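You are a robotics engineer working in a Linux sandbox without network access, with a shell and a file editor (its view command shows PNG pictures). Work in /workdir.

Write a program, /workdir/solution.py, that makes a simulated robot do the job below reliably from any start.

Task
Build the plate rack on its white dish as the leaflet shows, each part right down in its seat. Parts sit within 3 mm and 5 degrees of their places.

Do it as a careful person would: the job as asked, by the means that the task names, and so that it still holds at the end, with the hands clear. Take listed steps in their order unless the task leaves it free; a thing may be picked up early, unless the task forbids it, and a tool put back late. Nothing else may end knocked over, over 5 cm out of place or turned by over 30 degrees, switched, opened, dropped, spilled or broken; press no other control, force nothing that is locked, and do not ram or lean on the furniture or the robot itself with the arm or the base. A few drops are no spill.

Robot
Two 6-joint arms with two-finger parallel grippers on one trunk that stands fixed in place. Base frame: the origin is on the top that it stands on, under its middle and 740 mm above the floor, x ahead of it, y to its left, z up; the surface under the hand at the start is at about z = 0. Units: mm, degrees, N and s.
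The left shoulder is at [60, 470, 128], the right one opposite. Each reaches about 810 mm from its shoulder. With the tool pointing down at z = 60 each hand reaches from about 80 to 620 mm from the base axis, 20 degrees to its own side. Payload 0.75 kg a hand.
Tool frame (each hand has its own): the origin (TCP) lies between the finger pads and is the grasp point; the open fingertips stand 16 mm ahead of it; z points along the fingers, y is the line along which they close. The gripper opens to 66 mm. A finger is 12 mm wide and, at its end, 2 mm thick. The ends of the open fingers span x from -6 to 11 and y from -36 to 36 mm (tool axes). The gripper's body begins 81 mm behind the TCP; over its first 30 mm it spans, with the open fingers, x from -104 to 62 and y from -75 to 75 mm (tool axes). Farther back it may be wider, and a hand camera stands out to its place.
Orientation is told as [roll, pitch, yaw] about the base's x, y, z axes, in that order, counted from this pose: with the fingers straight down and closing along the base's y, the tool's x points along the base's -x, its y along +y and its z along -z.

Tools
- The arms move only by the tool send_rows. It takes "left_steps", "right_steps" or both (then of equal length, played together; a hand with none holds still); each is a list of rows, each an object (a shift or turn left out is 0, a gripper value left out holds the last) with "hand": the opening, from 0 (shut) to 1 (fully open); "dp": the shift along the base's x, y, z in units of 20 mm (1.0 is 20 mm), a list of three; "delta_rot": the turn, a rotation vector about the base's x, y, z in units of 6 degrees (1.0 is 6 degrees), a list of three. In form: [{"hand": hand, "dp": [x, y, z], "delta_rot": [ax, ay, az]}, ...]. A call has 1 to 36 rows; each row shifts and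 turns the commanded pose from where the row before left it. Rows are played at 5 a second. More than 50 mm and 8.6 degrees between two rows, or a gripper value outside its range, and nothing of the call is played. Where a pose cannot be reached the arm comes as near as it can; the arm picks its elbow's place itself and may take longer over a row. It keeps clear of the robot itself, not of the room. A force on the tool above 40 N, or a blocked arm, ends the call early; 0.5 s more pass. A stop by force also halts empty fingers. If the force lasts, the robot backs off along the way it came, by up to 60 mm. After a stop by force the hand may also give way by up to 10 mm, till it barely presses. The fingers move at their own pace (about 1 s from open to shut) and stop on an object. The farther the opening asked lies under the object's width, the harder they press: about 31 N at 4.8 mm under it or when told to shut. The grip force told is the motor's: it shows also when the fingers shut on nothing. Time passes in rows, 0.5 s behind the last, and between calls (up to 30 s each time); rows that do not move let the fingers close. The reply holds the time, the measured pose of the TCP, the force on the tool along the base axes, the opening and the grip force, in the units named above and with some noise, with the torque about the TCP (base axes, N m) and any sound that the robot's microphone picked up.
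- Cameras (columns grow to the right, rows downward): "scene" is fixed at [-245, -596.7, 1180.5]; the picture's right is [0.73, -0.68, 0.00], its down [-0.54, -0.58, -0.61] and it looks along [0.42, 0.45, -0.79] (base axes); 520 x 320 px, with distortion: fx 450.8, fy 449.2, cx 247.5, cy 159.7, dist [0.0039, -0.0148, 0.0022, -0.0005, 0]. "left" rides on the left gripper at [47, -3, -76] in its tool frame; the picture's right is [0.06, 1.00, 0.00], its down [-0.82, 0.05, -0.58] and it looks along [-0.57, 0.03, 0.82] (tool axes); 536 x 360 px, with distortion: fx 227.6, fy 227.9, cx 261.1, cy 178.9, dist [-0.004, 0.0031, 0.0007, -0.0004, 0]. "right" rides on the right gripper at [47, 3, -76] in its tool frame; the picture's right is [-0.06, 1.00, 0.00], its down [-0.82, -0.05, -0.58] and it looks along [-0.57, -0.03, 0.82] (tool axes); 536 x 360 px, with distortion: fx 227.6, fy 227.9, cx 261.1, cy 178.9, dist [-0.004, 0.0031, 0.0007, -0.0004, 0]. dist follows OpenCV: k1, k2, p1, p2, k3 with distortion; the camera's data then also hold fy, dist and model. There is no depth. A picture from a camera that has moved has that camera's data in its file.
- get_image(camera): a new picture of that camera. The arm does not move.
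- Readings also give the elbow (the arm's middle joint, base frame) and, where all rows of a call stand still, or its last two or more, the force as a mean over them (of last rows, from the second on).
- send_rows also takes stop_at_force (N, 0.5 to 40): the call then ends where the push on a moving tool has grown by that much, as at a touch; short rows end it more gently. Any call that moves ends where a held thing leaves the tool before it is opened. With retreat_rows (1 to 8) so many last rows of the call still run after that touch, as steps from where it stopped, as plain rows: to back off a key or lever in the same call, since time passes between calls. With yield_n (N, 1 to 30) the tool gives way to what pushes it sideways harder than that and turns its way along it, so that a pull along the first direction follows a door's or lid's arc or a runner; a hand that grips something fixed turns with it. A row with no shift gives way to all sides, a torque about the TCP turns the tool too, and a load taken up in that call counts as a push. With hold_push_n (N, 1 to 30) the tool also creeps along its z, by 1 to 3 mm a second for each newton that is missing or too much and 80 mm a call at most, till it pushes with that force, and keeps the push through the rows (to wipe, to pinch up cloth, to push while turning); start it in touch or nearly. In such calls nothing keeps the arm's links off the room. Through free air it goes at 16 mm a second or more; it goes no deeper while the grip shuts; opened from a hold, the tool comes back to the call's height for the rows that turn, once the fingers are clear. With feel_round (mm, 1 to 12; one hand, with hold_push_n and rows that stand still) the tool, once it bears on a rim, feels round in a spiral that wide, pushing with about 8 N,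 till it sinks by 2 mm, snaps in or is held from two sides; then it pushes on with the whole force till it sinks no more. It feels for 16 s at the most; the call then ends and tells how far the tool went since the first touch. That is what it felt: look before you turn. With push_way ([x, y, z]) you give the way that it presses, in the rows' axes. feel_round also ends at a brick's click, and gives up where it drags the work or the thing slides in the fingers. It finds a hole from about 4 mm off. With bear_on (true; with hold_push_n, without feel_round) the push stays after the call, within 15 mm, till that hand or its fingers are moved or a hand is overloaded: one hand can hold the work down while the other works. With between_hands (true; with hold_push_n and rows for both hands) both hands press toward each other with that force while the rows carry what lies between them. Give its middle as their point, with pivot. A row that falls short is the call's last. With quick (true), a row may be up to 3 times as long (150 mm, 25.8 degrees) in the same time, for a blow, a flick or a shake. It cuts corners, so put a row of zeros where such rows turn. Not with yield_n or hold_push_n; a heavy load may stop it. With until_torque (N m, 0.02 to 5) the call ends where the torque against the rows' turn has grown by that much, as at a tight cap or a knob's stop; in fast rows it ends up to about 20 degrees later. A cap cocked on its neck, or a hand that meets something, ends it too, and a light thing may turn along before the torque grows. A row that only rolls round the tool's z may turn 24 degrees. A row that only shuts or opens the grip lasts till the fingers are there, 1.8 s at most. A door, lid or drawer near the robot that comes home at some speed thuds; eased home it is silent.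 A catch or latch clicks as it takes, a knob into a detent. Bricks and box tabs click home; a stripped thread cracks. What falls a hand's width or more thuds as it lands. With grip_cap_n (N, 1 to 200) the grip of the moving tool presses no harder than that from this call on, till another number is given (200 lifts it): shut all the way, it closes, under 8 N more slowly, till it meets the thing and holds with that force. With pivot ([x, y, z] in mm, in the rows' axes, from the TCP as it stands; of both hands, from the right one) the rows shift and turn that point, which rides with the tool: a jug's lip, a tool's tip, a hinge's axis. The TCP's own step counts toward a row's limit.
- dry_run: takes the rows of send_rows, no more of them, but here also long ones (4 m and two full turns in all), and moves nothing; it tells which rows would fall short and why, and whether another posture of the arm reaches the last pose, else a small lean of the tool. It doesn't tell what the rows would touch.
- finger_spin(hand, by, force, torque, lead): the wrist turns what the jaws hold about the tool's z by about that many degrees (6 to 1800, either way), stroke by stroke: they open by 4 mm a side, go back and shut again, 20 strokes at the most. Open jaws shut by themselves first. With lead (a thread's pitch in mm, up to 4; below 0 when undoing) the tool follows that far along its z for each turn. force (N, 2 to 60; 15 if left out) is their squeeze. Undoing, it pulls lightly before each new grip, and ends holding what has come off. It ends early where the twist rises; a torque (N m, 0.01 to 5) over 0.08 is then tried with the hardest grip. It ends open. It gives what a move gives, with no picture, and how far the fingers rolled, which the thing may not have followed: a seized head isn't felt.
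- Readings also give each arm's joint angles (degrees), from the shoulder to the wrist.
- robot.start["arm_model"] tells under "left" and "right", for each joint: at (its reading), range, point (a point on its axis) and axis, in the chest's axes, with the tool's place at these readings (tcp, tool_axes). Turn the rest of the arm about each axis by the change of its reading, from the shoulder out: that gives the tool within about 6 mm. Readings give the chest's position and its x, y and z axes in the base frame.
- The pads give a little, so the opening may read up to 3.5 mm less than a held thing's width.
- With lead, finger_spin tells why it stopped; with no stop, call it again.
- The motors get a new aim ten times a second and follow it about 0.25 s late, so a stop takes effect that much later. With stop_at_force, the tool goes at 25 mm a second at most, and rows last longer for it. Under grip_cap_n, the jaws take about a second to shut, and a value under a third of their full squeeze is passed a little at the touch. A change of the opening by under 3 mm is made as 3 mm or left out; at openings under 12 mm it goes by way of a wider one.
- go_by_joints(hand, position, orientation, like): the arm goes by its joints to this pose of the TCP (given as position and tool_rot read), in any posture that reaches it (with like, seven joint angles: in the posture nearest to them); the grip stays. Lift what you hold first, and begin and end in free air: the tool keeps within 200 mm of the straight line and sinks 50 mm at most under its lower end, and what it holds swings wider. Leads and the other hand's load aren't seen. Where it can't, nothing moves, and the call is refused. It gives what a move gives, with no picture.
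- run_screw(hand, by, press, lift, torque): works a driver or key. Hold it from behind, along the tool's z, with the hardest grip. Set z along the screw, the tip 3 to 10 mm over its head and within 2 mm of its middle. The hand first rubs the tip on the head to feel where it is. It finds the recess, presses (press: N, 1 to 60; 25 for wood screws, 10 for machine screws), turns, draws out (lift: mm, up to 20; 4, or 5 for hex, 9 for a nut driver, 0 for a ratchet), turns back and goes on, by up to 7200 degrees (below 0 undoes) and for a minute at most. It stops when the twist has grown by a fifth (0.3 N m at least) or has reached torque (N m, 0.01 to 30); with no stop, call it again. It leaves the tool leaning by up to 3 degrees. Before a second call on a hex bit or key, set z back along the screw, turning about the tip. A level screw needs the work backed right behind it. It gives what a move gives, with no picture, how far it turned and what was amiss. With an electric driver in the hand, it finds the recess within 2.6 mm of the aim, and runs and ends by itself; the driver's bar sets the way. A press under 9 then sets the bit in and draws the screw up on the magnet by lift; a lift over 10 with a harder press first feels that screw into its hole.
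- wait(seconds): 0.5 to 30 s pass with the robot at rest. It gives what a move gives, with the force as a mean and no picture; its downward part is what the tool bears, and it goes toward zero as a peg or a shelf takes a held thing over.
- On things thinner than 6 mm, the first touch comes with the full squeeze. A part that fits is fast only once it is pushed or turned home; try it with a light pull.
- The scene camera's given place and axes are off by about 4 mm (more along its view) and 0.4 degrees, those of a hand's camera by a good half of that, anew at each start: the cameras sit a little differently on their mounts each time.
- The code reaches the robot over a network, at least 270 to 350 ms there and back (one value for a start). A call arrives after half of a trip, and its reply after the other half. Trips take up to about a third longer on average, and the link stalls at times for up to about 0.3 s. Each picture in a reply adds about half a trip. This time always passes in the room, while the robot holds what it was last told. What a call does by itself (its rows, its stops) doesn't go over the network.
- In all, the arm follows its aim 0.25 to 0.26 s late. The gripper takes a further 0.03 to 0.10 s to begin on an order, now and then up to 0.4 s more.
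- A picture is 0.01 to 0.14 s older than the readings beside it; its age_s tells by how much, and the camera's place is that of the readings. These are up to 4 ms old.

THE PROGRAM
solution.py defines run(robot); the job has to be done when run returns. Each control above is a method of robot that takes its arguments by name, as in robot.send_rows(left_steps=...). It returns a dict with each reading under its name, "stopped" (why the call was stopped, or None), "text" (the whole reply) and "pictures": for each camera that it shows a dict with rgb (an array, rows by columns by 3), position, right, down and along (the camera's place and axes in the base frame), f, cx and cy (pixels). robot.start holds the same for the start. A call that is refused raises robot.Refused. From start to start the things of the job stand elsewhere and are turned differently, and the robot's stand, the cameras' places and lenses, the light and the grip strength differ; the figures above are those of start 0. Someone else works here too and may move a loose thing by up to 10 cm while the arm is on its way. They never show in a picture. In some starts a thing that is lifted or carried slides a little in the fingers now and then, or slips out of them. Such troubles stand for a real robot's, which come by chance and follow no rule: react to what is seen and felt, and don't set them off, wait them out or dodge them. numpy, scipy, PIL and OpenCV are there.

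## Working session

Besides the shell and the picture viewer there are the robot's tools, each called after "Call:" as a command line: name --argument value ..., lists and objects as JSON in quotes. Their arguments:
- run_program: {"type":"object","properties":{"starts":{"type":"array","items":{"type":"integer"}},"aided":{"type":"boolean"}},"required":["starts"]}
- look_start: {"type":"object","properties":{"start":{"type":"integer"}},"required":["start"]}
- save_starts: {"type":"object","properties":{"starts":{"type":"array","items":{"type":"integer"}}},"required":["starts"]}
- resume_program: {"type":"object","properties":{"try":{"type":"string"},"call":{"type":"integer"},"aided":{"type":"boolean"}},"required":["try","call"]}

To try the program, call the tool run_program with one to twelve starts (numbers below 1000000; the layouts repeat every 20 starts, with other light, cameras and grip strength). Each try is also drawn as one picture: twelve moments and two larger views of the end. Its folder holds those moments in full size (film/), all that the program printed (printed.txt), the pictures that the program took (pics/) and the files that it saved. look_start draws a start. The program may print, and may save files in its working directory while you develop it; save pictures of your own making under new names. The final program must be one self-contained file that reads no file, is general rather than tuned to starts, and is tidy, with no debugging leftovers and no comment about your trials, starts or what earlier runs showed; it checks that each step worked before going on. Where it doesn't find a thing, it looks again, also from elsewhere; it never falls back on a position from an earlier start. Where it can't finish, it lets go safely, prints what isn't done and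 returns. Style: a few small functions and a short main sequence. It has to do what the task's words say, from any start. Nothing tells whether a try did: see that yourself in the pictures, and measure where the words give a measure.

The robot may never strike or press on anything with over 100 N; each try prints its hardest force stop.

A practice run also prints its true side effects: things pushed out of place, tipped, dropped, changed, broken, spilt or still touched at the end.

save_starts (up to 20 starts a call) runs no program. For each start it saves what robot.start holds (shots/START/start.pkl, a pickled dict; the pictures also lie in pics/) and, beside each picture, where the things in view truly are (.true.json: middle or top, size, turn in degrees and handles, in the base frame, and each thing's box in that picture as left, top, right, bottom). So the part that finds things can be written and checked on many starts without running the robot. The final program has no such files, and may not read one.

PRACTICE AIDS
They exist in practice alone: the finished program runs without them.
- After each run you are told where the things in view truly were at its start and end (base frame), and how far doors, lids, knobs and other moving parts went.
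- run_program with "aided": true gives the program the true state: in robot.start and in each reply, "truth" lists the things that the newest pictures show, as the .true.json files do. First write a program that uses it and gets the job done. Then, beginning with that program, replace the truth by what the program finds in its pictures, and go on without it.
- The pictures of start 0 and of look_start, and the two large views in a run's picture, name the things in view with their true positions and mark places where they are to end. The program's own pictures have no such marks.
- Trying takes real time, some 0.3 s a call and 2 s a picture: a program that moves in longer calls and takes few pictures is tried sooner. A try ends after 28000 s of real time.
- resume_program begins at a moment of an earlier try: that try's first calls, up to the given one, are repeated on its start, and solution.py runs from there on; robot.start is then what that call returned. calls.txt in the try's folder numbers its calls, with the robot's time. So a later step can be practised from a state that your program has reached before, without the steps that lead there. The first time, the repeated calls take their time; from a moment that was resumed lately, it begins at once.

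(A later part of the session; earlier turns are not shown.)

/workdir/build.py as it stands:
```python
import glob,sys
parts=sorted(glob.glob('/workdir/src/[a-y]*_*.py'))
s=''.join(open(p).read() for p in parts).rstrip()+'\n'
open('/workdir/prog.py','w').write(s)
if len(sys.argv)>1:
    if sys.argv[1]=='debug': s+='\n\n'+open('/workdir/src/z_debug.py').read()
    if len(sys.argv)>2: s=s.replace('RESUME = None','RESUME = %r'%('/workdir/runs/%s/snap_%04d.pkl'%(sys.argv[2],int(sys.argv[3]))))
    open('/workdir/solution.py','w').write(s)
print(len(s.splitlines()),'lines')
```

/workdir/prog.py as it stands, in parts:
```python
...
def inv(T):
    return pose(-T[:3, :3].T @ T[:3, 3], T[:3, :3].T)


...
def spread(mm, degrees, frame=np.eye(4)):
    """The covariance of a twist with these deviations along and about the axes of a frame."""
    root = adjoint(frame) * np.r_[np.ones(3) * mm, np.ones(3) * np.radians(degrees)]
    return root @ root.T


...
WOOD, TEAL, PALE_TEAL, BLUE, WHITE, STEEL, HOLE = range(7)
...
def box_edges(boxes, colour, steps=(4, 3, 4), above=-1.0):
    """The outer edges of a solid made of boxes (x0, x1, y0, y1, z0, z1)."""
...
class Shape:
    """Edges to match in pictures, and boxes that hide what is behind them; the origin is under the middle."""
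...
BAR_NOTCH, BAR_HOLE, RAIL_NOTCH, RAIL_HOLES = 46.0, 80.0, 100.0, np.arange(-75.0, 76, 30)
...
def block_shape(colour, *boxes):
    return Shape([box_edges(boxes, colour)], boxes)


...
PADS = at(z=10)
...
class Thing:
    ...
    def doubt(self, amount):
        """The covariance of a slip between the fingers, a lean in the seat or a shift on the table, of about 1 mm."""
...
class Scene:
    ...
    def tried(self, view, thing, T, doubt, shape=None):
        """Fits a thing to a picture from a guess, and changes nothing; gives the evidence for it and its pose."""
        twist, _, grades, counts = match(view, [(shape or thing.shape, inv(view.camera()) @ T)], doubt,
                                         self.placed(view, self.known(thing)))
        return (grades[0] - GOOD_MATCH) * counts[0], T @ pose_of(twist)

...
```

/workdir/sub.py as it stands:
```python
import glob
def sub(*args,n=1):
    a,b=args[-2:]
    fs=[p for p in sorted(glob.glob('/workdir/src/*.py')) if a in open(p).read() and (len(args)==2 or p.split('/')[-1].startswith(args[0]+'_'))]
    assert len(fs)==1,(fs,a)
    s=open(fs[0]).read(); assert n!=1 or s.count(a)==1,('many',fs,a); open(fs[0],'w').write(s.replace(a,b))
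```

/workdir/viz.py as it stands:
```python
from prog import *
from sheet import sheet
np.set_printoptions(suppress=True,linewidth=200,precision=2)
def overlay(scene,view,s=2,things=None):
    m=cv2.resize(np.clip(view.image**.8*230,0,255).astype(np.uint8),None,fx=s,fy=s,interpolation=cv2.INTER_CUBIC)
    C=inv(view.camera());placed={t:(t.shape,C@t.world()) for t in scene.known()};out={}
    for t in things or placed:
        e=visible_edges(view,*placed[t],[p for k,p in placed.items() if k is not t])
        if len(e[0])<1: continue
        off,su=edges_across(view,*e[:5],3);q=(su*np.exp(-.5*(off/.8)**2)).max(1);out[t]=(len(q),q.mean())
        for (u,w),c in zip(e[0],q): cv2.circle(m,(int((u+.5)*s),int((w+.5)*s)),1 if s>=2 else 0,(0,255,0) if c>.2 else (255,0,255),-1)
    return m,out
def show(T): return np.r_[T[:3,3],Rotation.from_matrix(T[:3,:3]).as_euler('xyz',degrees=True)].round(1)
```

```bash
cd /workdir && export OMP_NUM_THREADS=1 && cp prog.py old/prog_017.py && python - <<'EOF'
from sub import sub
sub('[(x, 0, 39.3) for x in (-80, 80)], 5.1)','[(x, 0, 39.5) for x in (-80, 80)], 5.35)')
sub('[(x, 0, 34.4) for x in RAIL_HOLES], 3.45)','[(x, 0, 35.25) for x in RAIL_HOLES], 3.45)')
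sub('block_shape(WOOD, (-54.2, -37.8, -107, 107, 0, 31), (37.8, 54.2, -107, 107, 0, 31))','block_shape(WOOD, *[(x - 8.2, x + 8.2, -108.4, 108.4, 0, 31) for x in (-45.8, 45.8)])')
sub('''def block_shape(colour, *boxes):
    return Shape([box_edges(boxes, colour)], boxes)''','''def block_shape(colour, *boxes, steps=(4, 3, 4)):
    return Shape([box_edges(boxes, colour, steps)], boxes)''')
sub('block_shape(WHITE, (-24.5, 24.5, -2, 2, 0, 100))','block_shape(WHITE, (-24.5, 24.5, -2, 2, 0, 100), steps=(4, 0.6, 4))')
sub('''        if merit > 1.25 * max(self.tried(view, part, now, part.doubt(1))[0], 0) + 3:''','''        play = spread((0.7, 0.3, 0.7), (0.6, 1, 0.6), inv(part.T) @ PADS)
        if merit > 1.25 * max(self.tried(view, part, now, play)[0], 0) + 3:''')
EOF
python build.py; python rp2.py 017_start10 366 | head -9 | tail -5;  python rp2.py 017_start3 567
```

```text
1493 lines
380 insert peg [ -55.     0.2   67.2 -134.8   -0.   -90. ] err [-1.6 -1.   1.8] dis?48 hoo372 bar73 rai136 hoo?37 hoo?24 hoo67 peg19 peg31 
385 insert peg [ -55.     0.1   67.  -134.7    0.   -89.9] err [-2.  -1.   1.7] dis?51 hoo363 bar74 rai128 hoo?37 hoo?14 hoo69 peg18 peg27 
387 insert peg [ -54.9    0.1   66.8 -134.8    0.   -89.9] err [-2.1 -1.4  2.7] dis?55 hoo347 bar76 rai130 hoo?34 hoo73 peg15 peg22 
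389 insert peg [ -56.1    0.3   65.2 -133.3   -0.1  -90. ] err [-1.5 -1.6  1.8] dis52 hoo353 bar73 rai127 hoo?31 hoo73 peg15 peg23 
390 insert peg [ -56.3    0.6   64.6 -133.    -0.2  -90.2] err [-1.5 -1.9  2.9] dis53 hoo353 bar73 rai128 hoo?31 hoo74 peg20 peg23 
569 approach divider [ 299.9 -353.3   14.9    6.1    0.4   90.6] err [-0.5 -0.6 -1.2] dis131 peg82 div47 cup218 div46 bar47 bar24 hoo?12 hoo?18 hoo40 peg29 peg22 
572 approach divider [ 300.1 -353.    14.9    6.1    0.4   90.3] err [-0.9 -0.7 -1.2] dis67 peg86 div47 cup124 div57 hoo?15 
575 approach divider [ 298.9 -353.    15.3    6.3    0.2   90.3] err [-0.9 -0.7 -0.8] dis38 peg32 div34 div70 
578 lift divider [ -0.2   0.   83.8 180.   -0.5 179.8] err [-0.2 -0.9  0.4] dis?24 peg95 div40 cup52 div54 
580 insert divider [   0.5   -0.1   76.5  179.3    2.7 -179. ] err [-1.8 -3.7  8. ] dis81 hoo21 cup224 div55 rai17 bar61 peg12 
582 insert divider [   0.5   -0.1   77.   179.3    2.8 -179. ] err [-1.7 -2.9  7. ] dis84 hoo12 cup245 div54 rai12 bar18 bar50 
584 insert divider [   0.5   -0.1   76.5  179.3    2.7 -179. ] err [-1.4 -3.2  7.5] dis86 hoo12 cup248 div54 rai12 bar48 
586 insert divider [  -0.3   -0.2   74.7  179.3    2.6 -179.1] err [-1.2 -2.2  9.5] dis66 hoo13 cup243 div46 bar39 
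589 insert divider [  -0.3   -0.2   74.7  179.3    2.6 -179.1] err [-1.2 -2.1  9.7] dis78 cup?185 div?31 bar24 the divider is not seen where it should be
```

```bash
cd /workdir && ls src && wc -l src/* && cat src/g_skills.py
```

```text
a_geometry.py
b_shapes.py
c_vision.py
d_arm.py
da_seats.py
e_scene.py
f_moves.py
g_skills.py
z_debug.py
   96 src/a_geometry.py
  165 src/b_shapes.py
  283 src/c_vision.py
  191 src/d_arm.py
   98 src/da_seats.py
  199 src/e_scene.py
  159 src/f_moves.py
  302 src/g_skills.py
  102 src/z_debug.py
 1595 total
# ---------------------------------------------------------------- choosing a move

Move = namedtuple("Move", "arm part take_turn grip seat set_turn")


def withdrawal(shape, in_hand):
    """How far the tool has to go back for its fingertips to be clear of a part that is at this pose in it."""
    points = apply(in_hand, shape.edges[:, :3])
    return 28 - points[abs(points[:, 0]) < 20, 2].min(initial=10)


def roomiest(points, tool, width):
    """The most room that the fingers can have round this width and among these points, and the opening for it."""
    return max((min((opening - width) / 2, *(clearance(points, tool @ at(z=-back), opening) for back in (0, 20))),
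                opening) for opening in np.minimum(width + np.array([16, 12, 8]), FULL_OPENING))


def easiest_turn(arm, kind, T, grip, points, lift):
    """The cost and the turn for gripping a part that is at T; the cost is infinite if there is no way."""
    best, back = (np.inf, None), at(z=-withdrawal(SHAPES[kind], inv(grip.tool)) - 20)
    for turn in turns_of(kind):
        tool = T @ turn @ grip.tool
        q = arm.solve(tool) if tool[2, 2] < -0.42 else None
        if q is not None and all(arm.solve(away, seed=q) is not None for away in (raised(tool, lift), tool @ back)):
            room = roomiest(points, tool, grip.width)[0]
            if room > 1.5:
                best = min(best, (0.7 * (8 - room) + 0.5 * abs(q[5]) + abs(q[3]) + 4 * max(0, 1 - q[2]), turn), key=first)
    return best


def plan(scene, parts, seat, source=None):
    """The easiest move that brings one of these parts from its place, or from a source seat, into the seat."""
    best, kind = (np.inf, None), seat.kind
    for (rank, grip), arm in product(enumerate(GRIPS[kind]), scene.arms):
        cost = 0.5 * rank + seat.setbacks * RANDOM.random()
        if cost < best[0]:
            set_cost, set_turn = easiest_turn(arm, kind, seat.place(), grip, obstacles(scene, *parts), seat.depth + 25)
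            for part in parts if cost + set_cost < best[0] else []:
                T = source.place() if source else part.T
                take_cost, take_turn = easiest_turn(arm, kind, T, grip, obstacles(scene, part), LIFT)
                best = min(best, (cost + set_cost + take_cost, Move(arm, part, take_turn, grip, seat, set_turn)), key=first)
    return best[1]


def rests(scene, kind):
    """Free places on the board where a block can be stood, upright or on its end, for a new grip."""
    shape, points = SHAPES[kind], apply(inv(scene.dish.T), obstacles(scene))
    for x, y, yaw in RANDOM.uniform((-100, -400, 0), (180, 400, 360), (0 if kind in SLENDER else 5000, 3)):
        T = at(x, y, yaw=yaw) @ resting(kind, 0, RANDOM.choice([0, 90]))
        if (on_board(*apply(T, shape.edges[:, :3]).T[:2]).all()
                and box_distance(apply(inv(T), points[points[:, 2] > 0]), shape.boxes).min() > 45):
            yield Seat.on(scene.dish, kind, 0, T)


def next_move(scene, seat):
    """A move into this seat; or, if no arm has one, to a halfway place from where one of them will."""
    done = scene.rack[:scene.rack.index(seat)]
    parts = [part for part in scene.known() if part.kind == seat.kind and part.seat not in done]
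    parts = [part for part in parts if not part.seat and np.linalg.norm((part.T - seat.place())[:2, 3]) < 70] or parts
    move = plan(scene, parts, seat)
    if move:
        return move
    free = [other for other in scene.seats(seat.kind)[::-1] if not other.part and other is not seat]
    for halfway in chain(free, islice(rests(scene, seat.kind), 200)):
        move = plan(scene, parts, halfway)
        if move and plan(scene, [move.part], seat, halfway):
            return move
    raise Trouble(f"no arm can bring a {seat.kind} to its seat")


# ---------------------------------------------------------------- taking and setting parts

LIFT = 48
NUDGES = [(0, 0), (0, 0), (0, 1.2), (0, -1.2), (1.2, 0), (-1.2, 0)]


def approach(scene, move):
    """Brings the open fingers round a part, by sight."""
    arm, part, hold = move.arm, move.part, move.take_turn @ move.grip.tool
    clear = withdrawal(part.shape, inv(hold))
    make_way(scene, arm)
    arm.set_opening(FULL_OPENING)
    travel(scene, arm, part.T @ hold @ at(z=-clear - 20))
    look(scene, arm, part, 2)
    arm.move = move
    arm.set_opening(roomiest(obstacles(scene, part), part.T @ hold, move.grip.width)[1])
    for back in (clear, 0):
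        arm.settle(part.T @ hold @ at(z=-back), within=1.3)
        look(scene, arm, part, 0.3)
    arm.settle(part.T @ hold, within=1.3)


def grasp(scene, move):
    """Shuts the fingers on a part, whose own frame is then turned to suit the grip, and notes where it was."""
    arm, part, grip = move.arm, move.part, move.grip
    arm.close()
    if arm.opening < EMPTY or abs(arm.opening - grip.width + 1.5) > 3:
        raise Trouble(f"the fingers shut to {arm.opening} mm on the {part.kind}")
    misses = [(seat.depth, *seat.miss(part)) for seat in scene.seats(part.kind)]
    sunk = max([0] + [depth - above for depth, beside, above in misses if beside < 8])
    arm.origin = Seat.on(scene.dish, part.kind, sunk, inv(scene.dish.T) @ part.T @ move.take_turn)
    off = twist_of(inv(arm.tool()) @ part.T @ move.take_turn @ grip.tool) * (1, 0, 1, part.kind == "hoop", 1, 0)
    part.unseat()
    scene.put(part, pose_of(off) @ inv(grip.tool), spread((1, 0.5, 1), (0.5, 1, 0.5), grip.tool), holder=arm)
    arm.held, arm.load = part, WEIGHTS[part.kind]


def lift(scene, arm):
    """Lifts the held part free and checks that it is still held well."""
    part = arm.held
    arm.slide(raised(arm.tool(), max(LIFT, arm.origin.depth + 20)), speed=6)
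    look(scene, arm, part, 1)
    slip = twist_of(inv(PADS) @ part.T @ arm.move.grip.tool @ PADS)
    if np.linalg.norm(slip[:3]) > 10 or np.linalg.norm(slip[3:]) > np.radians(12):
        raise Trouble(f"the {part.kind} has slipped in the fingers")


def over(seat, turn, part, height, nudge=(0, 0)):
    """The tool pose that holds a part this high over its seat."""
    return at(*nudge, height) @ seat.place() @ turn @ inv(part.T)


def lower(arm, goal):
    """Lowers the tool till it is at the goal or sinks no more."""
    for _ in range(4):
        before = arm.tool()[2, 3]
        arm.slide(goal, speed=2.5)
        if arm.tool()[2, 3] - goal[2, 3] < 1.2 or before - arm.tool()[2, 3] < 0.8:
            return


def thread_in(scene, arm, seat, turn, nudge):
    """Lowers a slender part all the way, but only once its feet are seen to have entered."""
    part = arm.held
    arm.slide(over(seat, turn, part, seat.depth - 11, nudge), speed=2.5)
    look(scene, arm, part, 0.5)
    LOG('entered', np.round(seat.miss(part), 1), seat.depth)
    if seat.miss(part)[1] < seat.depth - 4:
        lower(arm, over(seat, turn, part, 0))


def press_in(arm, seat, turn):
    """Lowers a block, and feels for the way in as long as that gets it deeper."""
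    part, above = arm.held, np.inf
    lower(arm, over(seat, turn, part, -2))
    while seat.depth and 3.5 < seat.miss(part)[1] < above - 2:
        above = seat.miss(part)[1]
        arm.feel_down()
        LOG('felt', np.round(seat.miss(part), 1))


def insert(scene, arm, seat, turn):
    """Brings the held part over a seat, lines it up by sight and lowers it in."""
    part = arm.held
    travel(scene, arm, over(seat, turn, part, seat.depth + 22))
    look(scene, arm, part, 1)
    if clearance(obstacles(scene), over(seat, turn, part, 0), arm.opening) < 0.5:
        raise Trouble(f"the {part.kind} is held so that the hand has no room at its seat")
    for nudge in NUDGES:
        for height in (12, 5):
            arm.settle(over(seat, turn, part, seat.depth + height, nudge), apply(part.T, FEET[part.kind]))
            look(scene, arm, part, 0.2)
        arm.settle(over(seat, turn, part, seat.depth + 5, nudge), apply(part.T, FEET[part.kind]))
        if part.kind in SLENDER and seat.depth > 11:
            thread_in(scene, arm, seat, turn, nudge)
        else:
            press_in(arm, seat, turn)
        look(scene, arm, part, 1)
        LOG('after lower', np.round(seat.miss(part), 1))
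        if seat.miss(part)[1] < 5:
            return
        arm.slide(raised(arm.tool(), max(5, seat.depth + 12 - seat.miss(part)[1])))
        look(scene, arm, part, 1)
    raise Trouble(f"the {part.kind} does not go into its seat")


def let_go(scene, arm):
    """Opens the fingers as far as there is room, and backs away."""
    part, width = arm.move.part, arm.move.grip.width
    if arm.held:
        scene.put(part, part.world(), spread(1, 1), part)
    arm.held, arm.load, arm.move = None, 0.0, None
    arm.set_opening(roomiest(obstacles(scene, part), arm.tool(), width)[1])
    arm.slide(arm.tool() @ at(z=-withdrawal(part.shape, inv(arm.tool()) @ part.T) - 20))
    arm.set_opening(FULL_OPENING)


def carry_out(scene, move):
    """Takes a part, sets it upright in its seat, lets go and looks whether it sits well."""
    arm, part, seat = move.arm, move.part, move.seat
    approach(scene, move)
    beside, above = seat.miss(part)
    grasp(scene, move)
    if beside > 6 or above > 3:
        lift(scene, arm)
        insert(scene, arm, seat, move.set_turn)
    seated = over(seat, move.set_turn, part, 0)
    arm.settle(raised(seated, arm.tool()[2, 3] - seated[2, 3]), within=1.0 if part.kind == "hoop" else 2.5)
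    let_go(scene, arm)
    scene.put_in(part, seat)
    look(scene, arm, part, 0)
    seat.check()


def free_hand(scene, arm):
    """After a setback: puts back what is still held, or else lowers it till it touches, and lets go."""
    part = arm.move.part
    if arm.held:
        arm.close()
        try:
            if arm.opening >= EMPTY:
                insert(scene, arm, arm.origin, at())
        except Trouble:
            if arm.opening >= EMPTY:
                arm.touch_down(280, 4, 12)
    fell = arm.held and arm.opening < EMPTY
    try:
        let_go(scene, arm)
    finally:
        part.lose()
        part.T = OUT_OF_THE_WAY @ part.T if fell else part.T


# ---------------------------------------------------------------- the job

THINGS = ["dish", *STANDS, "cup", "divider"] + ["rail", "bar"] * 2 + ["hoop"] * 6 + ["peg"] * 4


def recover(scene):
    """Frees the hands, and looks for all parts whose place is no longer known."""
    for arm in scene.arms:
        if arm.move:
            free_hand(scene, arm)
    for thing in scene.things:
        if thing.lost:
            find(scene, thing)


def fill(scene, seat):
    """Makes moves till the seat has its part, trying anew after each setback."""
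    for _ in range(10 - seat.setbacks):
        if seat.part:
            return
        try:
            recover(scene)
            carry_out(scene, next_move(scene, seat))
        except Trouble as trouble:
            print(f"Setback: {trouble}.")
            seat.setbacks += 1
    if not seat.part:
        raise Trouble(f"a {seat.kind} could not be set")


def inspect(scene):
    """Looks the rack over from both sides, and frees each seat whose slender part no longer sits well."""
    seats = [seat for seat in scene.rack if seat.part and seat.kind in SLENDER]
    for seat in seats:
        scene.put_in(seat.part, seat)
    views_from(scene, lookouts(scene.arms, RACK_LOOKOUTS))
    for seat in seats:
        try:
            seat.check()
        except Trouble as trouble:
            print(f"Setback: {trouble}.")
            seat.setbacks += 1


def build(scene):
    """Fills the seats in the leaflet's order, with an inspection after each kind of slender part."""
    for kind in SLENDER:
        last = max(k for k, seat in enumerate(scene.rack) if seat.kind == kind)
        while not all(seat.part for seat in scene.rack[:last + 1]):
            for seat in scene.rack[:last + 1]:
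                fill(scene, seat)
            inspect(scene)


def finish(scene):
    """Frees the hands, moves them clear and tells what isn't done."""
    for arm in sorted(scene.arms, key=lambda arm: not arm.move):
        try:
            if arm.move:
                free_hand(scene, arm)
            park(scene, arm)
        except Trouble as trouble:
            print(f"The {arm.side} arm is not parked: {trouble}.")
    missing = [seat.kind for seat in scene.rack if not seat.part]
    print("Not set: " + ", ".join(missing) + "." if missing else "The rack is built.")


def LOG(*a):
    pass


def run(robot):
    scene = Scene(robot, THINGS)
    try:
        survey(scene)
        build(scene)
    except (Trouble, robot.Refused) as trouble:
        print(f"Giving up: {trouble}.")
    finish(scene)
```

```bash
cd /workdir && cat src/e_scene.py src/da_seats.py
```

```text
# ---------------------------------------------------------------- what is known of the scene

GOOD_MATCH = 0.2
FIXTURES = ["dish", *STANDS]
OUT_OF_THE_WAY = at(z=-1000)


class Thing:
    """A part or a fixture; its pose T is in the base frame, or in the tool frame of the arm that holds it."""

    def __init__(self, kind, slot):
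        self.kind, self.shape, self.slot = kind, SHAPES[kind], slot
        self.T, self.holder, self.seat, self.lost = OUT_OF_THE_WAY @ at(300), None, None, True
        self.hits, self.samples, self.matched = 0, 0, False

    def world(self):
        return self.holder.tool() @ self.T if self.holder else self.T

    def twists(self, size):
        """How the thing moves with each number of the filter's state."""
        matrix = self.holder.twists(self.holder.q, size) if self.holder else np.zeros((6, size))
        matrix[:, self.slot] += adjoint(self.world())
        return matrix

    def doubt(self, amount):
        """The covariance of a slip between the fingers, a lean in the seat or a shift on the table, of about 1 mm."""
        if self.holder:
            turns = np.array([0.7 if self.kind == "hoop" else 0.2, 1.5, 0.2])
            return spread(amount * np.array([1, 0.1, 1]), amount * turns, inv(self.T) @ PADS)
        if self.kind in SLENDER and self.T[2, 2] > 0.9:
            return spread(amount / 4, amount * np.array([0.8, 0.4, 0.2]))
        middle = pose(self.shape.size * (0, 0, 0.5), self.T[:3, :3].T)
        return spread(amount * np.array([1, 1, 0.3]), amount * np.array([0.3, 0.3, 1]), middle)

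    def overlaps(self, shape, T):
        return (box_distance(apply(inv(self.world()) @ T, shape.edges[:, :3]), self.shape.boxes) < 2).mean() > 0.3

    def correct(self, change):
        if not self.lost:
            self.T = self.T @ pose_of(change)

    def unseat(self):
        if self.seat:
            self.seat.part, self.seat = None, None

    def lose(self):
        self.unseat()
        self.lost = True


class Scene:
    """The Kalman filter over both arms' errors and all things' poses."""

    def __init__(self, robot, kinds):
        self.arms = [Arm(robot, side, slice(36 * k, 36 * k + 36)) for k, side in enumerate(("left", "right"))]
        self.things = [Thing(kind, slice(72 + 6 * k, 78 + 6 * k)) for k, kind in enumerate(kinds)]
        self.dish, self.size = self.things[0], 72 + 6 * len(kinds)
        self.cov = np.diag(np.r_[np.tile(ARM_DOUBT.ravel(), 2), np.ones(6 * len(kinds))] ** 2)
        self.rack, self.stands = rack_seats(self.dish), []

    def known(self, *but):
        return [thing for thing in self.things if not thing.lost and thing not in but]

    def seats(self, kind):
        return [seat for seat in self.stands + self.rack if seat.kind == kind and None not in seat.bearers()]

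    def put(self, thing, T, doubt, moves_with=None, holder=None):
        """Gives a thing a new pose, whose error is that of another thing plus a doubt."""
        link = adjoint(inv(T)) @ moves_with.twists(self.size) if moves_with else np.zeros((6, self.size))
        rows = link @ self.cov
        self.cov[thing.slot], self.cov[:, thing.slot] = rows, rows.T
        self.cov[thing.slot, thing.slot] = rows @ link.T + doubt
        thing.T, thing.holder, thing.lost, thing.hits = T, holder, False, 0

    def put_in(self, part, seat):
        """Takes a part to be in this seat, with all the play that it has there."""
        lean = (2, 1, 0.4) if part.kind in SLENDER else 0.3
        self.put(part, seat.place(), spread((0.7, 0.6, 0.8), lean), seat.bearers()[0])
        seat.part, part.seat = part, seat

    def loosen(self, thing, amount):
        self.cov[thing.slot, thing.slot] += thing.doubt(amount)
        thing.hits = 0

    def drift(self, arm, keep, scale=1.0):
        """Lets the part of an arm's error that its model doesn't explain fade to this share, and adds a new one."""
        numbers = np.arange(self.size)[arm.slot].reshape(6, 6)[DRIFT]
        arm.error[DRIFT] *= keep
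        self.cov[numbers] *= keep
        self.cov[:, numbers] *= keep
        self.cov[numbers, numbers] += (1 - keep ** 2) * (scale * ARM_DOUBT[DRIFT]) ** 2

    def seen_moving(self, view, things):
        """How things seem to move in a view, each in its own frame, with each number of the state."""
        camera = view.arm.twists(view.q, self.size, camera=True)
        return np.vstack([adjoint(inv(thing.world())) @ (thing.twists(self.size) - camera) for thing in things])

    def fuse(self, H, prior, twist, information):
        """Spreads a fitted twist, which had this prior covariance, over the whole state."""
        gain = self.cov @ H.T
        change = gain @ np.linalg.solve(prior, twist)
        self.cov -= gain @ np.linalg.solve(np.eye(len(prior)) + information @ prior, information) @ gain.T
        self.cov = (self.cov + self.cov.T) / 2
        for member in self.arms + self.things:
            member.correct(change[member.slot])

    def placed(self, view, things):
        into_camera = inv(view.camera())
        return [(thing.shape, into_camera @ thing.world()) for thing in things]

    def samples_in(self, view, thing):
        return len(visible_edges(view, *self.placed(view, [thing])[0], self.placed(view, self.known(thing)))[0])

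    def update(self, view, group, least=GOOD_MATCH):
        """Corrects the state by those of these things that match the picture; False if none does."""
        if not group:
            return False
        H = self.seen_moving(view, group)
        prior = H @ self.cov @ H.T + np.kron(np.eye(len(group)), spread(0.12, 0.06))
        twist, information, grades, _ = match(view, self.placed(view, group), prior,
                                              self.placed(view, self.known(*group)))
        if grades.min() < least:
            return self.update(view, [thing for thing, value in zip(group, grades) if value >= least], least)
        self.fuse(H, prior, twist, information)
        for thing in group:
            thing.hits, thing.matched = thing.hits + 1, True
        return True

    def observe(self, view, things):
        """Takes in a picture: first the things that are well known, all together, then each of the others."""
        arm, told = view.arm, view.arm.chain(view.q)[0]
        way = np.linalg.norm(step_between(arm.last_seen_from, told) * (1, 1, 1, 200, 200, 200))
        arm.last_seen_from = told
        self.drift(arm, np.exp(-(way + 1) / 100))
        for thing in things:
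            thing.matched, thing.samples = False, self.samples_in(view, thing)
        things = sorted([thing for thing in things if thing.samples >= 12], key=lambda thing: -thing.samples)
        steady = [thing for thing in things if thing.hits >= 2 and not thing.holder]
        if not self.update(view, steady) and sum(thing.samples for thing in steady) > 100:
            self.drift(arm, 0, 4)
            self.update(view, steady, 1.3 * GOOD_MATCH)
        for thing in things:
            if thing not in steady:
                self.update(view, [thing])

    def tried(self, view, thing, T, doubt, shape=None):
        """Fits a thing to a picture from a guess, and changes nothing; gives the evidence for it and its pose."""
        twist, _, grades, counts = match(view, [(shape or thing.shape, inv(view.camera()) @ T)], doubt,
                                         self.placed(view, self.known(thing)))
        return (grades[0] - GOOD_MATCH) * counts[0], T @ pose_of(twist)

    def follow_slip(self, view, part):
        """Tries out ways for a held part to have slid down and turned, and enters one that fits clearly better."""
        pads, now = part.holder.tool() @ PADS, part.world()
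        down = unit(pads[2, :3] * (-1, 0, -1))
        guesses = [pads @ at(*depth * down, pitch=turn) @ inv(pads) @ now
                   for depth, turn in product((0, 9, 18), (-12, 0, 12))]
        merit, T = max((self.tried(view, part, T, part.doubt(3)) for T in guesses), key=first)
        play = spread((0.7, 0.3, 0.7), (0.6, 1, 0.6), inv(part.T) @ PADS)
        if merit > 1.25 * max(self.tried(view, part, now, play)[0], 0) + 3:
            self.put(part, inv(part.holder.tool()) @ T, part.doubt(1.5), holder=part.holder)

    def guesses(self, view, thing, shape, attitudes):
        """Where a picture seems to show a thing, apart from the known ones: score, pose and view."""
        hulls = [apply(T, np.array(list(product(*box)))) for other, T in self.placed(view, self.known(thing))
                 for box in other.boxes]
        free = view.free_of([hull for hull in hulls if hull[:, 2].min() > 20], 2)
        return [(*guess, view) for attitude in attitudes for guess in likely_poses(view, shape, attitude, free)]

    def detect(self, thing, views, attitudes, places=()):
        """Searches pictures for a thing at these places and wherever it may rest, and enters it if it is found."""
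        shape = STOCKED.get(thing.kind, thing.shape)
        guesses = [guess for view in views for guess in self.guesses(view, thing, shape, attitudes)]
        guesses = sorted(guesses, key=first, reverse=True)[:10] + [(0, T, view) for T, view in product(places, views) if T[2, 3] > -20]
        best = (np.clip(len(shape.edges) / 15, 12, 25), None, None)
        for _, T, view in guesses:
            merit, T = self.tried(view, thing, T, spread(4, (4, 4, 3), pose((0, 0, 0), T[:3, :3].T)), shape)
            if merit > 0 and not any(other.overlaps(shape, T) for other in self.known(thing)):
                merit += sum(self.tried(other, thing, T, spread(4, 1.5), shape)[0] for other in views if other is not view)
                LOG('  guess', thing.kind, round(_, 2), round(merit), T)
                best = max(best, (merit, T, view), key=first)
        if best[2]:
            self.adopt(thing, *best[1:], views)
        return best[2] is not None

    def adopt(self, thing, T, view, views):
        """Enters a thing that seems to be at T in one view, and refines its pose by all the views."""
        if thing.kind not in FIXTURES:
            self.put(thing, T, spread(30, 10))
        elif thing.lost:
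            level = at(*T[:2, 3], BOARD_TOP, yaw=np.degrees(np.arctan2(T[1, 0], T[0, 0])))
            self.put(thing, level, spread((30, 30, 0.2), (0.03, 0.03, 8)))
        H, noise = self.seen_moving(view, [thing]), spread(3, 1.5)
        prior = H @ self.cov @ H.T
        self.fuse(H, prior, prior @ np.linalg.solve(prior + noise, twist_of(inv(thing.T) @ T)), np.linalg.inv(noise))
        for other in sorted(views, key=lambda other: (other is not view, -self.samples_in(other, thing))):
            self.observe(other, [thing])


# ---------------------------------------------------------------- seats and grips

SLENDER = ("hoop", "peg", "divider")
WEIGHTS = dict(bar=0.08, rail=0.09, hoop=0.06, peg=0.01, cup=0.08, divider=0.02)
FEET = {kind: np.array([(-x, 0, 0), (x, 0, 0)], float)
        for kind, x in dict(bar=95, rail=100, hoop=46, peg=0, cup=65, divider=24.5).items()}


def turns_of(kind):
    """The turns that leave a part as it was."""
    flips = [at()] + [at(z=SHAPES[kind].size[2], roll=180)] * (kind in ("peg", "divider"))
    return [flip @ at(yaw=yaw) for flip in flips for yaw in range(0, 360, 45 if kind == "peg" else 180)]


class Seat:
    """Where a part can be set: its x axis runs between two points of what bears it, and it sinks in so deep."""

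    def __init__(self, kind, depth, *ends, offset=np.eye(4)):
        self.kind, self.depth, self.ends, self.offset = kind, depth, ends, offset
        self.part, self.setbacks = None, 0

    @classmethod
    def on(cls, fixture, kind, depth, offset):
        return cls(kind, depth, (fixture, (-1, 0, 0)), (fixture, (1, 0, 0)), offset=offset)

    def bearers(self):
        return [bearer.part if isinstance(bearer, Seat) else bearer for bearer, _ in self.ends]

    def place(self):
        a, b = (apply(bearer.T, np.array(point)) for bearer, (_, point) in zip(self.bearers(), self.ends))
        return at(*(a + b) / 2, yaw=np.degrees(np.arctan2(*(b - a)[1::-1]))) @ self.offset

    def miss(self, part):
        """How far a part's feet and middle are beside and above their places in this seat, at the most."""
        points = np.vstack([FEET[self.kind], part.shape.size * (0, 0, 0.5)])
        offsets = [apply(part.world() @ turn, points) - apply(self.place(), points) for turn in turns_of(self.kind)]
        offset = min(offsets, key=np.linalg.norm)
        return np.linalg.norm(offset[:, :2], axis=1).max(), offset[:, 2].max()

    def check(self):
        """Frees the seat and raises Trouble unless its part has been seen to sit well."""
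        part, (beside, above) = self.part, self.miss(self.part)
        LOG('  check', self.kind, round(beside, 1), round(above, 1), self.part.hits)
        if not part.hits or beside > min(3.0, 2.2 + 0.3 * self.setbacks) or above > 3:
            part.unseat()
            raise Trouble(f"the {self.kind} is {beside:.1f} mm beside and {above:.1f} mm above its seat" if part.hits
                          else f"the {self.kind} is not seen in its seat")


def rack_seats(dish):
    """All seats in the leaflet's order; like parts go from the far side of the arm that sets them."""
    bars = [Seat.on(dish, "bar", 8, at(0, y, DISH_FLOOR)) for y in BAR_FRAMES]
    rails = [Seat("rail", 24, *[(bar, (x, 0, 16)) for bar in bars]) for x in (-BAR_NOTCH, BAR_NOTCH)]
    hoops = [Seat("hoop", 20.5, *[(rail, (x, 0, 15.5)) for rail in rails]) for x in RAIL_HOLES]
    pegs = [Seat("peg", 20, *[(bar, (x + side, 0, 20)) for side in (-1, 1)])
            for bar in bars[::-1] for x in (BAR_HOLE, -BAR_HOLE)]
    cup = Seat.on(dish, "cup", 8, at(0, CUP_FRAME, DISH_FLOOR))
    divider = Seat("divider", 81.5, (cup, (0, -25, 3.5)), (cup, (0, 25, 3.5)))
    return bars + rails + hoops + pegs + [cup, divider]


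Grip = namedtuple("Grip", "tool width")


def upright_grips(width, height, shifts, leans):
    return [Grip(pointing_down(x, 0, height, pitch=lean), width) for x in shifts for lean in leans]


def lying_grips(kind, lie, width, spots, leans):
    """Grips for a fallen part that lean toward +x of its resting place, so that the hand can stand it up."""
    return [Grip(inv(lie @ resting(kind, 90)) @ at(*spot, pitch=lean) @ pointing_down(yaw=yaw), width)
            for spot in spots for lean in leans for yaw in (180, 0)]


def turning_grips(kind, shift):
    """Grips for a block on its side or upside down, this far off its middle, to stand it on its end."""
    _, width, tall = SHAPES[kind].size
    upside_down = [Grip(inv(resting(kind, 180)) @ at(shift, 0, tall - 11, pitch=30) @ pointing_down(yaw=yaw), width)
                   for yaw in (180, 0)]
    on_its_side = [lying_grips(kind, at(yaw=yaw), tall, [(shift + 5, 0, 22.5)], [30]) for yaw in (0, 180)]
    return upside_down + (sum(on_its_side, []) if tall < FULL_OPENING else [])


TOP_AHEAD = at(yaw=90)
GRIPS = {
    "bar": upright_grips(18, 29, (0, -20, 20), (-10, -20, -30)) + upright_grips(18, 29, [0], [30])
    + turning_grips("bar", 64),
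    "rail": upright_grips(16, 24, (0, -25), (-20, -30, -40)) + upright_grips(16, 24, [0], [30])
    + turning_grips("rail", 60),
    "hoop": [Grip(pointing_down(0, 0, 96, roll=roll) @ at(z=-9), 5.8) for roll in (-25, 25)]
    + lying_grips("hoop", TOP_AHEAD, 5.8, [(32, -46, 14), (32, 46, 14)], (35, 45)),
    "peg": upright_grips(10, 82, [0], (-10, 0, -20)) + lying_grips("peg", TOP_AHEAD, 10, [(32, 0, 14)], (35, 45)),
    "cup": upright_grips(56, 64, [0], (0, -15, 15, -35, 35)) + turning_grips("cup", 30)
    + lying_grips("cup", TOP_AHEAD, 2.75, [(39, -63.6, 32), (39, 63.6, 32)], [45]),
    "divider": upright_grips(4, 84, [0], (0, -15)) + lying_grips("divider", TOP_AHEAD, 49, [(35, 0, 14)], (35, 45)),
}
```

```bash
cd /workdir && cat src/a_geometry.py src/b_shapes.py
```

```text
"""Builds the plate rack on its dish in the leaflet's order: bars, rails, hoops, pegs, cup, divider.

Every thing has an edge model that is matched in the hand cameras' pictures.  One Kalman filter holds
the poses of all things together with the errors of both arms, so each picture both places the things
and calibrates the arm that took it.  Units are mm and radians, unless a name says degrees.
"""
from collections import namedtuple
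from itertools import chain, islice, product

import cv2
import numpy as np
from scipy.linalg import block_diag
from scipy.spatial.transform import Rotation

AXES = np.eye(3)
BOARD_TOP = 16.0
RANDOM = np.random.default_rng(0)


class Trouble(Exception):
    """A step did not work; the text says what was seen or felt."""


def first(entry):
    return entry[0]


# ---------------------------------------------------------------- poses

def pose(position, rotation=AXES):
    T = np.eye(4)
    T[:3, :3], T[:3, 3] = rotation, position
    return T


def at(x=0, y=0, z=0, roll=0, pitch=0, yaw=0):
    """A pose from a position and three angles in degrees."""
    return pose((x, y, z), Rotation.from_euler("xyz", [roll, pitch, yaw], degrees=True).as_matrix())


def pointing_down(*args, **kwargs):
    """A tool pose, with the angles counted from fingers straight down."""
    return at(*args, **kwargs) @ at(pitch=180)


def framed(position, axes):
    """A pose from three axes that are only nearly square."""
    u, _, vt = np.linalg.svd(np.transpose(axes))
    return pose(position, u @ vt)


def inv(T):
    return pose(-T[:3, :3].T @ T[:3, 3], T[:3, :3].T)


def apply(T, points):
    return points @ T[:3, :3].T + T[:3, 3]


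def raised(T, height):
    return pose((0, 0, height)) @ T


def pose_of(twist):
    return pose(twist[:3], cv2.Rodrigues(np.array(twist[3:], float))[0])


def twist_of(T):
    return np.r_[T[:3, 3], Rotation.from_matrix(T[:3, :3]).as_rotvec()]


def step_between(a, b):
    """The shift and the turn, both in base axes, that lead from pose a to pose b."""
    return twist_of(pose(b[:3, 3] - a[:3, 3], b[:3, :3] @ a[:3, :3].T))


def stepped(T, step):
    return pose(T[:3, 3] + step[:3], pose_of(step)[:3, :3] @ T[:3, :3])


def adjoint(T):
    """The matrix that takes a twist from the frame T to the frame that T is given in."""
    (x, y, z), R = T[:3, 3], T[:3, :3]
    return np.block([[R, np.array([[0, -z, y], [z, 0, -x], [-y, x, 0]]) @ R], [0 * R, R]])


def spread(mm, degrees, frame=np.eye(4)):
    """The covariance of a twist with these deviations along and about the axes of a frame."""
    root = adjoint(frame) * np.r_[np.ones(3) * mm, np.ones(3) * np.radians(degrees)]
    return root @ root.T


def unit(vectors):
    return vectors / (np.linalg.norm(vectors, axis=-1, keepdims=True) + 1e-12)


# ---------------------------------------------------------------- shapes

WOOD, TEAL, PALE_TEAL, BLUE, WHITE, STEEL, HOLE = range(7)


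def spaced(a, b, step):
    a, b = np.array(a, float), np.array(b, float)
    length = np.linalg.norm(b - a)
    count, margin = max(1, round(length / step)), min(1 / length, 0.4)
    return a + (margin + (1 - 2 * margin) * (np.arange(count) + 0.5) / count)[:, None] * (b - a)


def edge_rows(points, way, face_a, face_b, colour, radius=0, width=0):
    """Edge samples, one a row: point, direction, normals of its two faces, colour, a rod's radius and width."""
    vectors = [np.broadcast_to(v, points.shape) for v in (points, way, face_a, face_b)]
    return np.hstack(vectors + [np.tile([colour, radius, width], (len(points), 1))])


def box_edges(boxes, colour, steps=(4, 3, 4), above=-1.0):
    """The outer edges of a solid made of boxes (x0, x1, y0, y1, z0, z1)."""
    boxes = np.reshape(boxes, (-1, 3, 2)).astype(float)
    rows = []
    for box, i, side_j, side_k in product(boxes, range(3), (0, 1), (0, 1)):
        j, k = (i + 1) % 3, (i + 2) % 3
        ends = np.zeros((2, 3))
        ends[:, i], ends[:, j], ends[:, k] = box[i], box[j, side_j], box[k, side_k]
        points, a, b = spaced(*ends, steps[i]), AXES[j] * (2 * side_j - 1), AXES[k] * (2 * side_k - 1)
        buried = np.min([box_distance(points + 0.1 * way, boxes) for way in (a + b, a - b, b - a)], axis=0) == 0
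        rows.append(edge_rows(points[~buried & (points[:, 2] > above)], AXES[i], a, b, colour))
    return np.vstack(rows)


def rod_edges(path, radius, colour, width=0):
    """The two sides of a rod; with a width, each side only counts where the other one is seen too."""
    return np.vstack([edge_rows(spaced(a, b, 4), side * unit(np.subtract(b, a)), 0, 0, colour, radius, width)
                      for a, b in zip(path, path[1:]) for side in (1, -1)])


def ring_edges(centre, radius, colour, up=1, count=12):
    angles = (np.arange(count) + 0.5) * 2 * np.pi / count
    out = np.c_[np.cos(angles), np.sin(angles), 0 * angles]
    return edge_rows(centre + radius * out, np.cross(AXES[2], out), up * AXES[2],
                     -out if colour == HOLE else out, colour)


def tip_edges(centre, radius, colour):
    """The outline of an upright rod's rounded end."""
    rows = ring_edges(centre, 0, colour, count=16)
    return edge_rows(rows[:, :3], rows[:, 3:6], 0, 0, colour, radius)


def box_distance(points, boxes):
    """How far each point lies from the nearest box."""
    outside = np.maximum(boxes[:, :, 0] - points[:, None], points[:, None] - boxes[:, :, 1])
    return np.linalg.norm(np.maximum(outside, 0), axis=2).min(axis=1)


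def walls(x, y, thickness, z0, z1, shift=0.0):
    """Four boxes round an opening of half sizes x and y, shifted along y."""
    X, y0, y1 = x + thickness, shift - y, shift + y
    return [(-X, X, y0 - thickness, y0, z0, z1), (-X, X, y1, y1 + thickness, z0, z1),
            (-X, -x, y0, y1, z0, z1), (x, X, y0, y1, z0, z1)]


class Shape:
    """Edges to match in pictures, and boxes that hide what is behind them; the origin is under the middle."""

    def __init__(self, edges, boxes):
        self.edges = np.vstack(edges)
        self.boxes = np.reshape(boxes, (-1, 3, 2)).astype(float)
        self.size = self.boxes[:, :, 1].max(axis=0) - self.boxes[:, :, 0].min(axis=0)

    def with_parts(self, shape, places):
        """The look of a stand with its parts in it."""
        edges = [shape.edges[::2] + np.r_[T[:3, 3], np.zeros(12)] for T in places]
        boxes = [shape.boxes + T[:3, 3:] for T in places]
        return Shape([self.edges] + edges, np.vstack([self.boxes] + boxes))


DISH_FLOOR, BAR_FRAMES, CUP_FRAME = 6.0, (-61.0, 139.0), -133.2
BAR_NOTCH, BAR_HOLE, RAIL_NOTCH, RAIL_HOLES = 46.0, 80.0, 100.0, np.arange(-75.0, 76, 30)


def dish_shape():
    frames = [box for y in BAR_FRAMES for box in walls(96.3, 9.75, 3.74, DISH_FLOOR, 14, y)]
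    frames += walls(66, 28.85, 3.74, DISH_FLOOR, 14, CUP_FRAME)
    return Shape([box_edges(frames, BLUE, (5, 1.7, 4), DISH_FLOOR + 1.5)], frames + walls(102.4, 171, 8.6, 0, 13.8))


def beam_shape(x, y, whole, notched, notch, gap, holes, radius):
    """A wooden beam: one layer of it is whole, the other has two notches, and its top has holes."""
    spans = [(-x, -notch - gap), (gap - notch, notch - gap), (notch + gap, x)]
    boxes = [(-x, x, -y, y, *whole)] + [(*span, -y, y, *notched) for span in spans]
    return Shape([box_edges(boxes, WOOD)] + [ring_edges(hole, radius, HOLE) for hole in holes], boxes)


def hoop_shape():
    bend = [(36 + 10 * np.sin(a), 0, 86 + 10 * np.cos(a)) for a in np.radians([0, 30, 60, 90])]
    edges = [rod_edges([(-x, y, z) for x, y, z in bend[::-1]] + bend, 2.9, STEEL, 5.8)]
    boxes = [(-46, 46, -2.7, 2.7, 93.3, 98.7)]
    for x in (-46, 46):
        edges += [rod_edges([(x, 0, 86), (x, 0, 3)], 2.9, STEEL), tip_edges((x, 0, 3), 2.9, STEEL)]
        boxes.append((x - 2.7, x + 2.7, -2.7, 2.7, 0, 93))
    return Shape(edges, boxes)


def cup_shape():
    sides = walls(62.25, 25.25, 2.75, 0, 85)
    ribs = [(x - 1.75, x + 1.75, y - 2.25, y + 2.25, 0, 82.9) for x in (-4.5, 4.5) for y in (-23, 23)]
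    sides.append((-62.25, 62.25, -25.25, 25.25, 0, 3.5))
    return Shape([box_edges(sides, TEAL), box_edges(ribs, TEAL, (1.5,) * 3, 82.7)], sides + ribs)


def peg_shape():
    ends = [ring_edges((0, 0, z), 4.8, PALE_TEAL, up, 20) for z, up in ((0.6, -1), (109.4, 1))]
    return Shape([rod_edges([(0, 0, 0), (0, 0, 110)], 5, PALE_TEAL)] + ends, [(-4, 4, -4, 4, 0, 110)])


def block_shape(colour, *boxes, steps=(4, 3, 4)):
    return Shape([box_edges(boxes, colour, steps)], boxes)


SHAPES = {
    "dish": dish_shape(),
    "bar": beam_shape(95, 9, (0, 25.4), (25.4, 40), BAR_NOTCH, 8.36, [(x, 0, 39.5) for x in (-80, 80)], 5.35),
    "rail": beam_shape(125, 8, (10.3, 36), (0, 10.3), RAIL_NOTCH, 9.6, [(x, 0, 35.25) for x in RAIL_HOLES], 3.45),
    "hoop": hoop_shape(),
    "peg": peg_shape(),
    "cup": cup_shape(),
    "divider": block_shape(WHITE, (-24.5, 24.5, -2, 2, 0, 100), steps=(4, 0.6, 4)),
    "hoop stand": block_shape(WOOD, *[(x - 8.2, x + 8.2, -108.4, 108.4, 0, 31) for x in (-45.8, 45.8)]),
    "peg stand": block_shape(WOOD, (-95, 95, -10, 10, 0, 31)),
    "divider stand": block_shape(WOOD, (-31, 31, -8.9, 8.9, 0, 19.8)),
}
STANDS = {"hoop stand": ("hoop", 27, [at(0, y, 4) for y in range(-90, 91, 36)]),
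          "peg stand": ("peg", 27, [at(x, 0, 4) for x in range(-72, 73, 48)]),
          "divider stand": ("divider", 20, [at()])}
STOCKED = {stand: SHAPES[stand].with_parts(SHAPES[kind], places) for stand, (kind, _, places) in STANDS.items()}
LIES = {"bar": [(0, 0), (90, 0), (180, 0), (0, 90)], "rail": [(0, 0), (90, 0), (180, 0), (0, 90)],
        "cup": [(0, 0), (90, 0), (180, 0), (0, 90)], "peg": [(0, 0), (90, 0)], "hoop": [(90, 0)], "divider": [(90, 0)]}


def resting(kind, roll=0, pitch=0):
    """The pose of a thing that rests on z = 0 with its middle over the origin, turned as one of its LIES tells."""
    size, turn = SHAPES[kind].size, at(roll=roll, pitch=pitch)
    return raised(turn @ at(z=-size[2] / 2), abs(turn[2, :3]) @ size / 2)


def finger_hulls(opening):
    """The corners of the two fingers and their knuckles in the tool frame."""
    back = [(-27, 6.5, -54), (-27, 25, -54), (19, 19, -35)]
    finger = back + [(7.5, 0, 17), (-2.5, 0, 17), (7.5, 2, 17), (19, 4, -35)]
    knuckle = back + [(26.7, 5, -47), (26.4, 23, -45), (27, 25, -50), (24, 24.5, -57), (18, 26, -67), (18, 6, -67)]
    return [np.add(hull, (0, opening / 2, 0)) * (1, side, 1) for hull in (finger, knuckle) for side in (1, -1)]


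def hand_boxes(opening):
    """Boxes that hold the fingers, the gripper's body and its camera, in the tool frame."""
    slices = [(-6, 11, 4, 11, 17), (-7, 11, 6, 5, 11), (-9, 12, 8, -1, 5), (-11, 13, 10, -8, -1),
              (-15, 16, 14, -20, -8), (-20, 19, 19, -35, -20), (-30, 28, 26, -81, -35)]
    fingers = [(x0, x1, *sorted([side * opening / 2, side * (opening / 2 + thick)]), z0, z1)
               for x0, x1, thick, z0, z1 in slices for side in (1, -1)]
    return np.reshape(fingers + [(-104, 62, -75, 75, -240, -81), (30, 72, -25, 25, -120, -66)], (-1, 3, 2))
```

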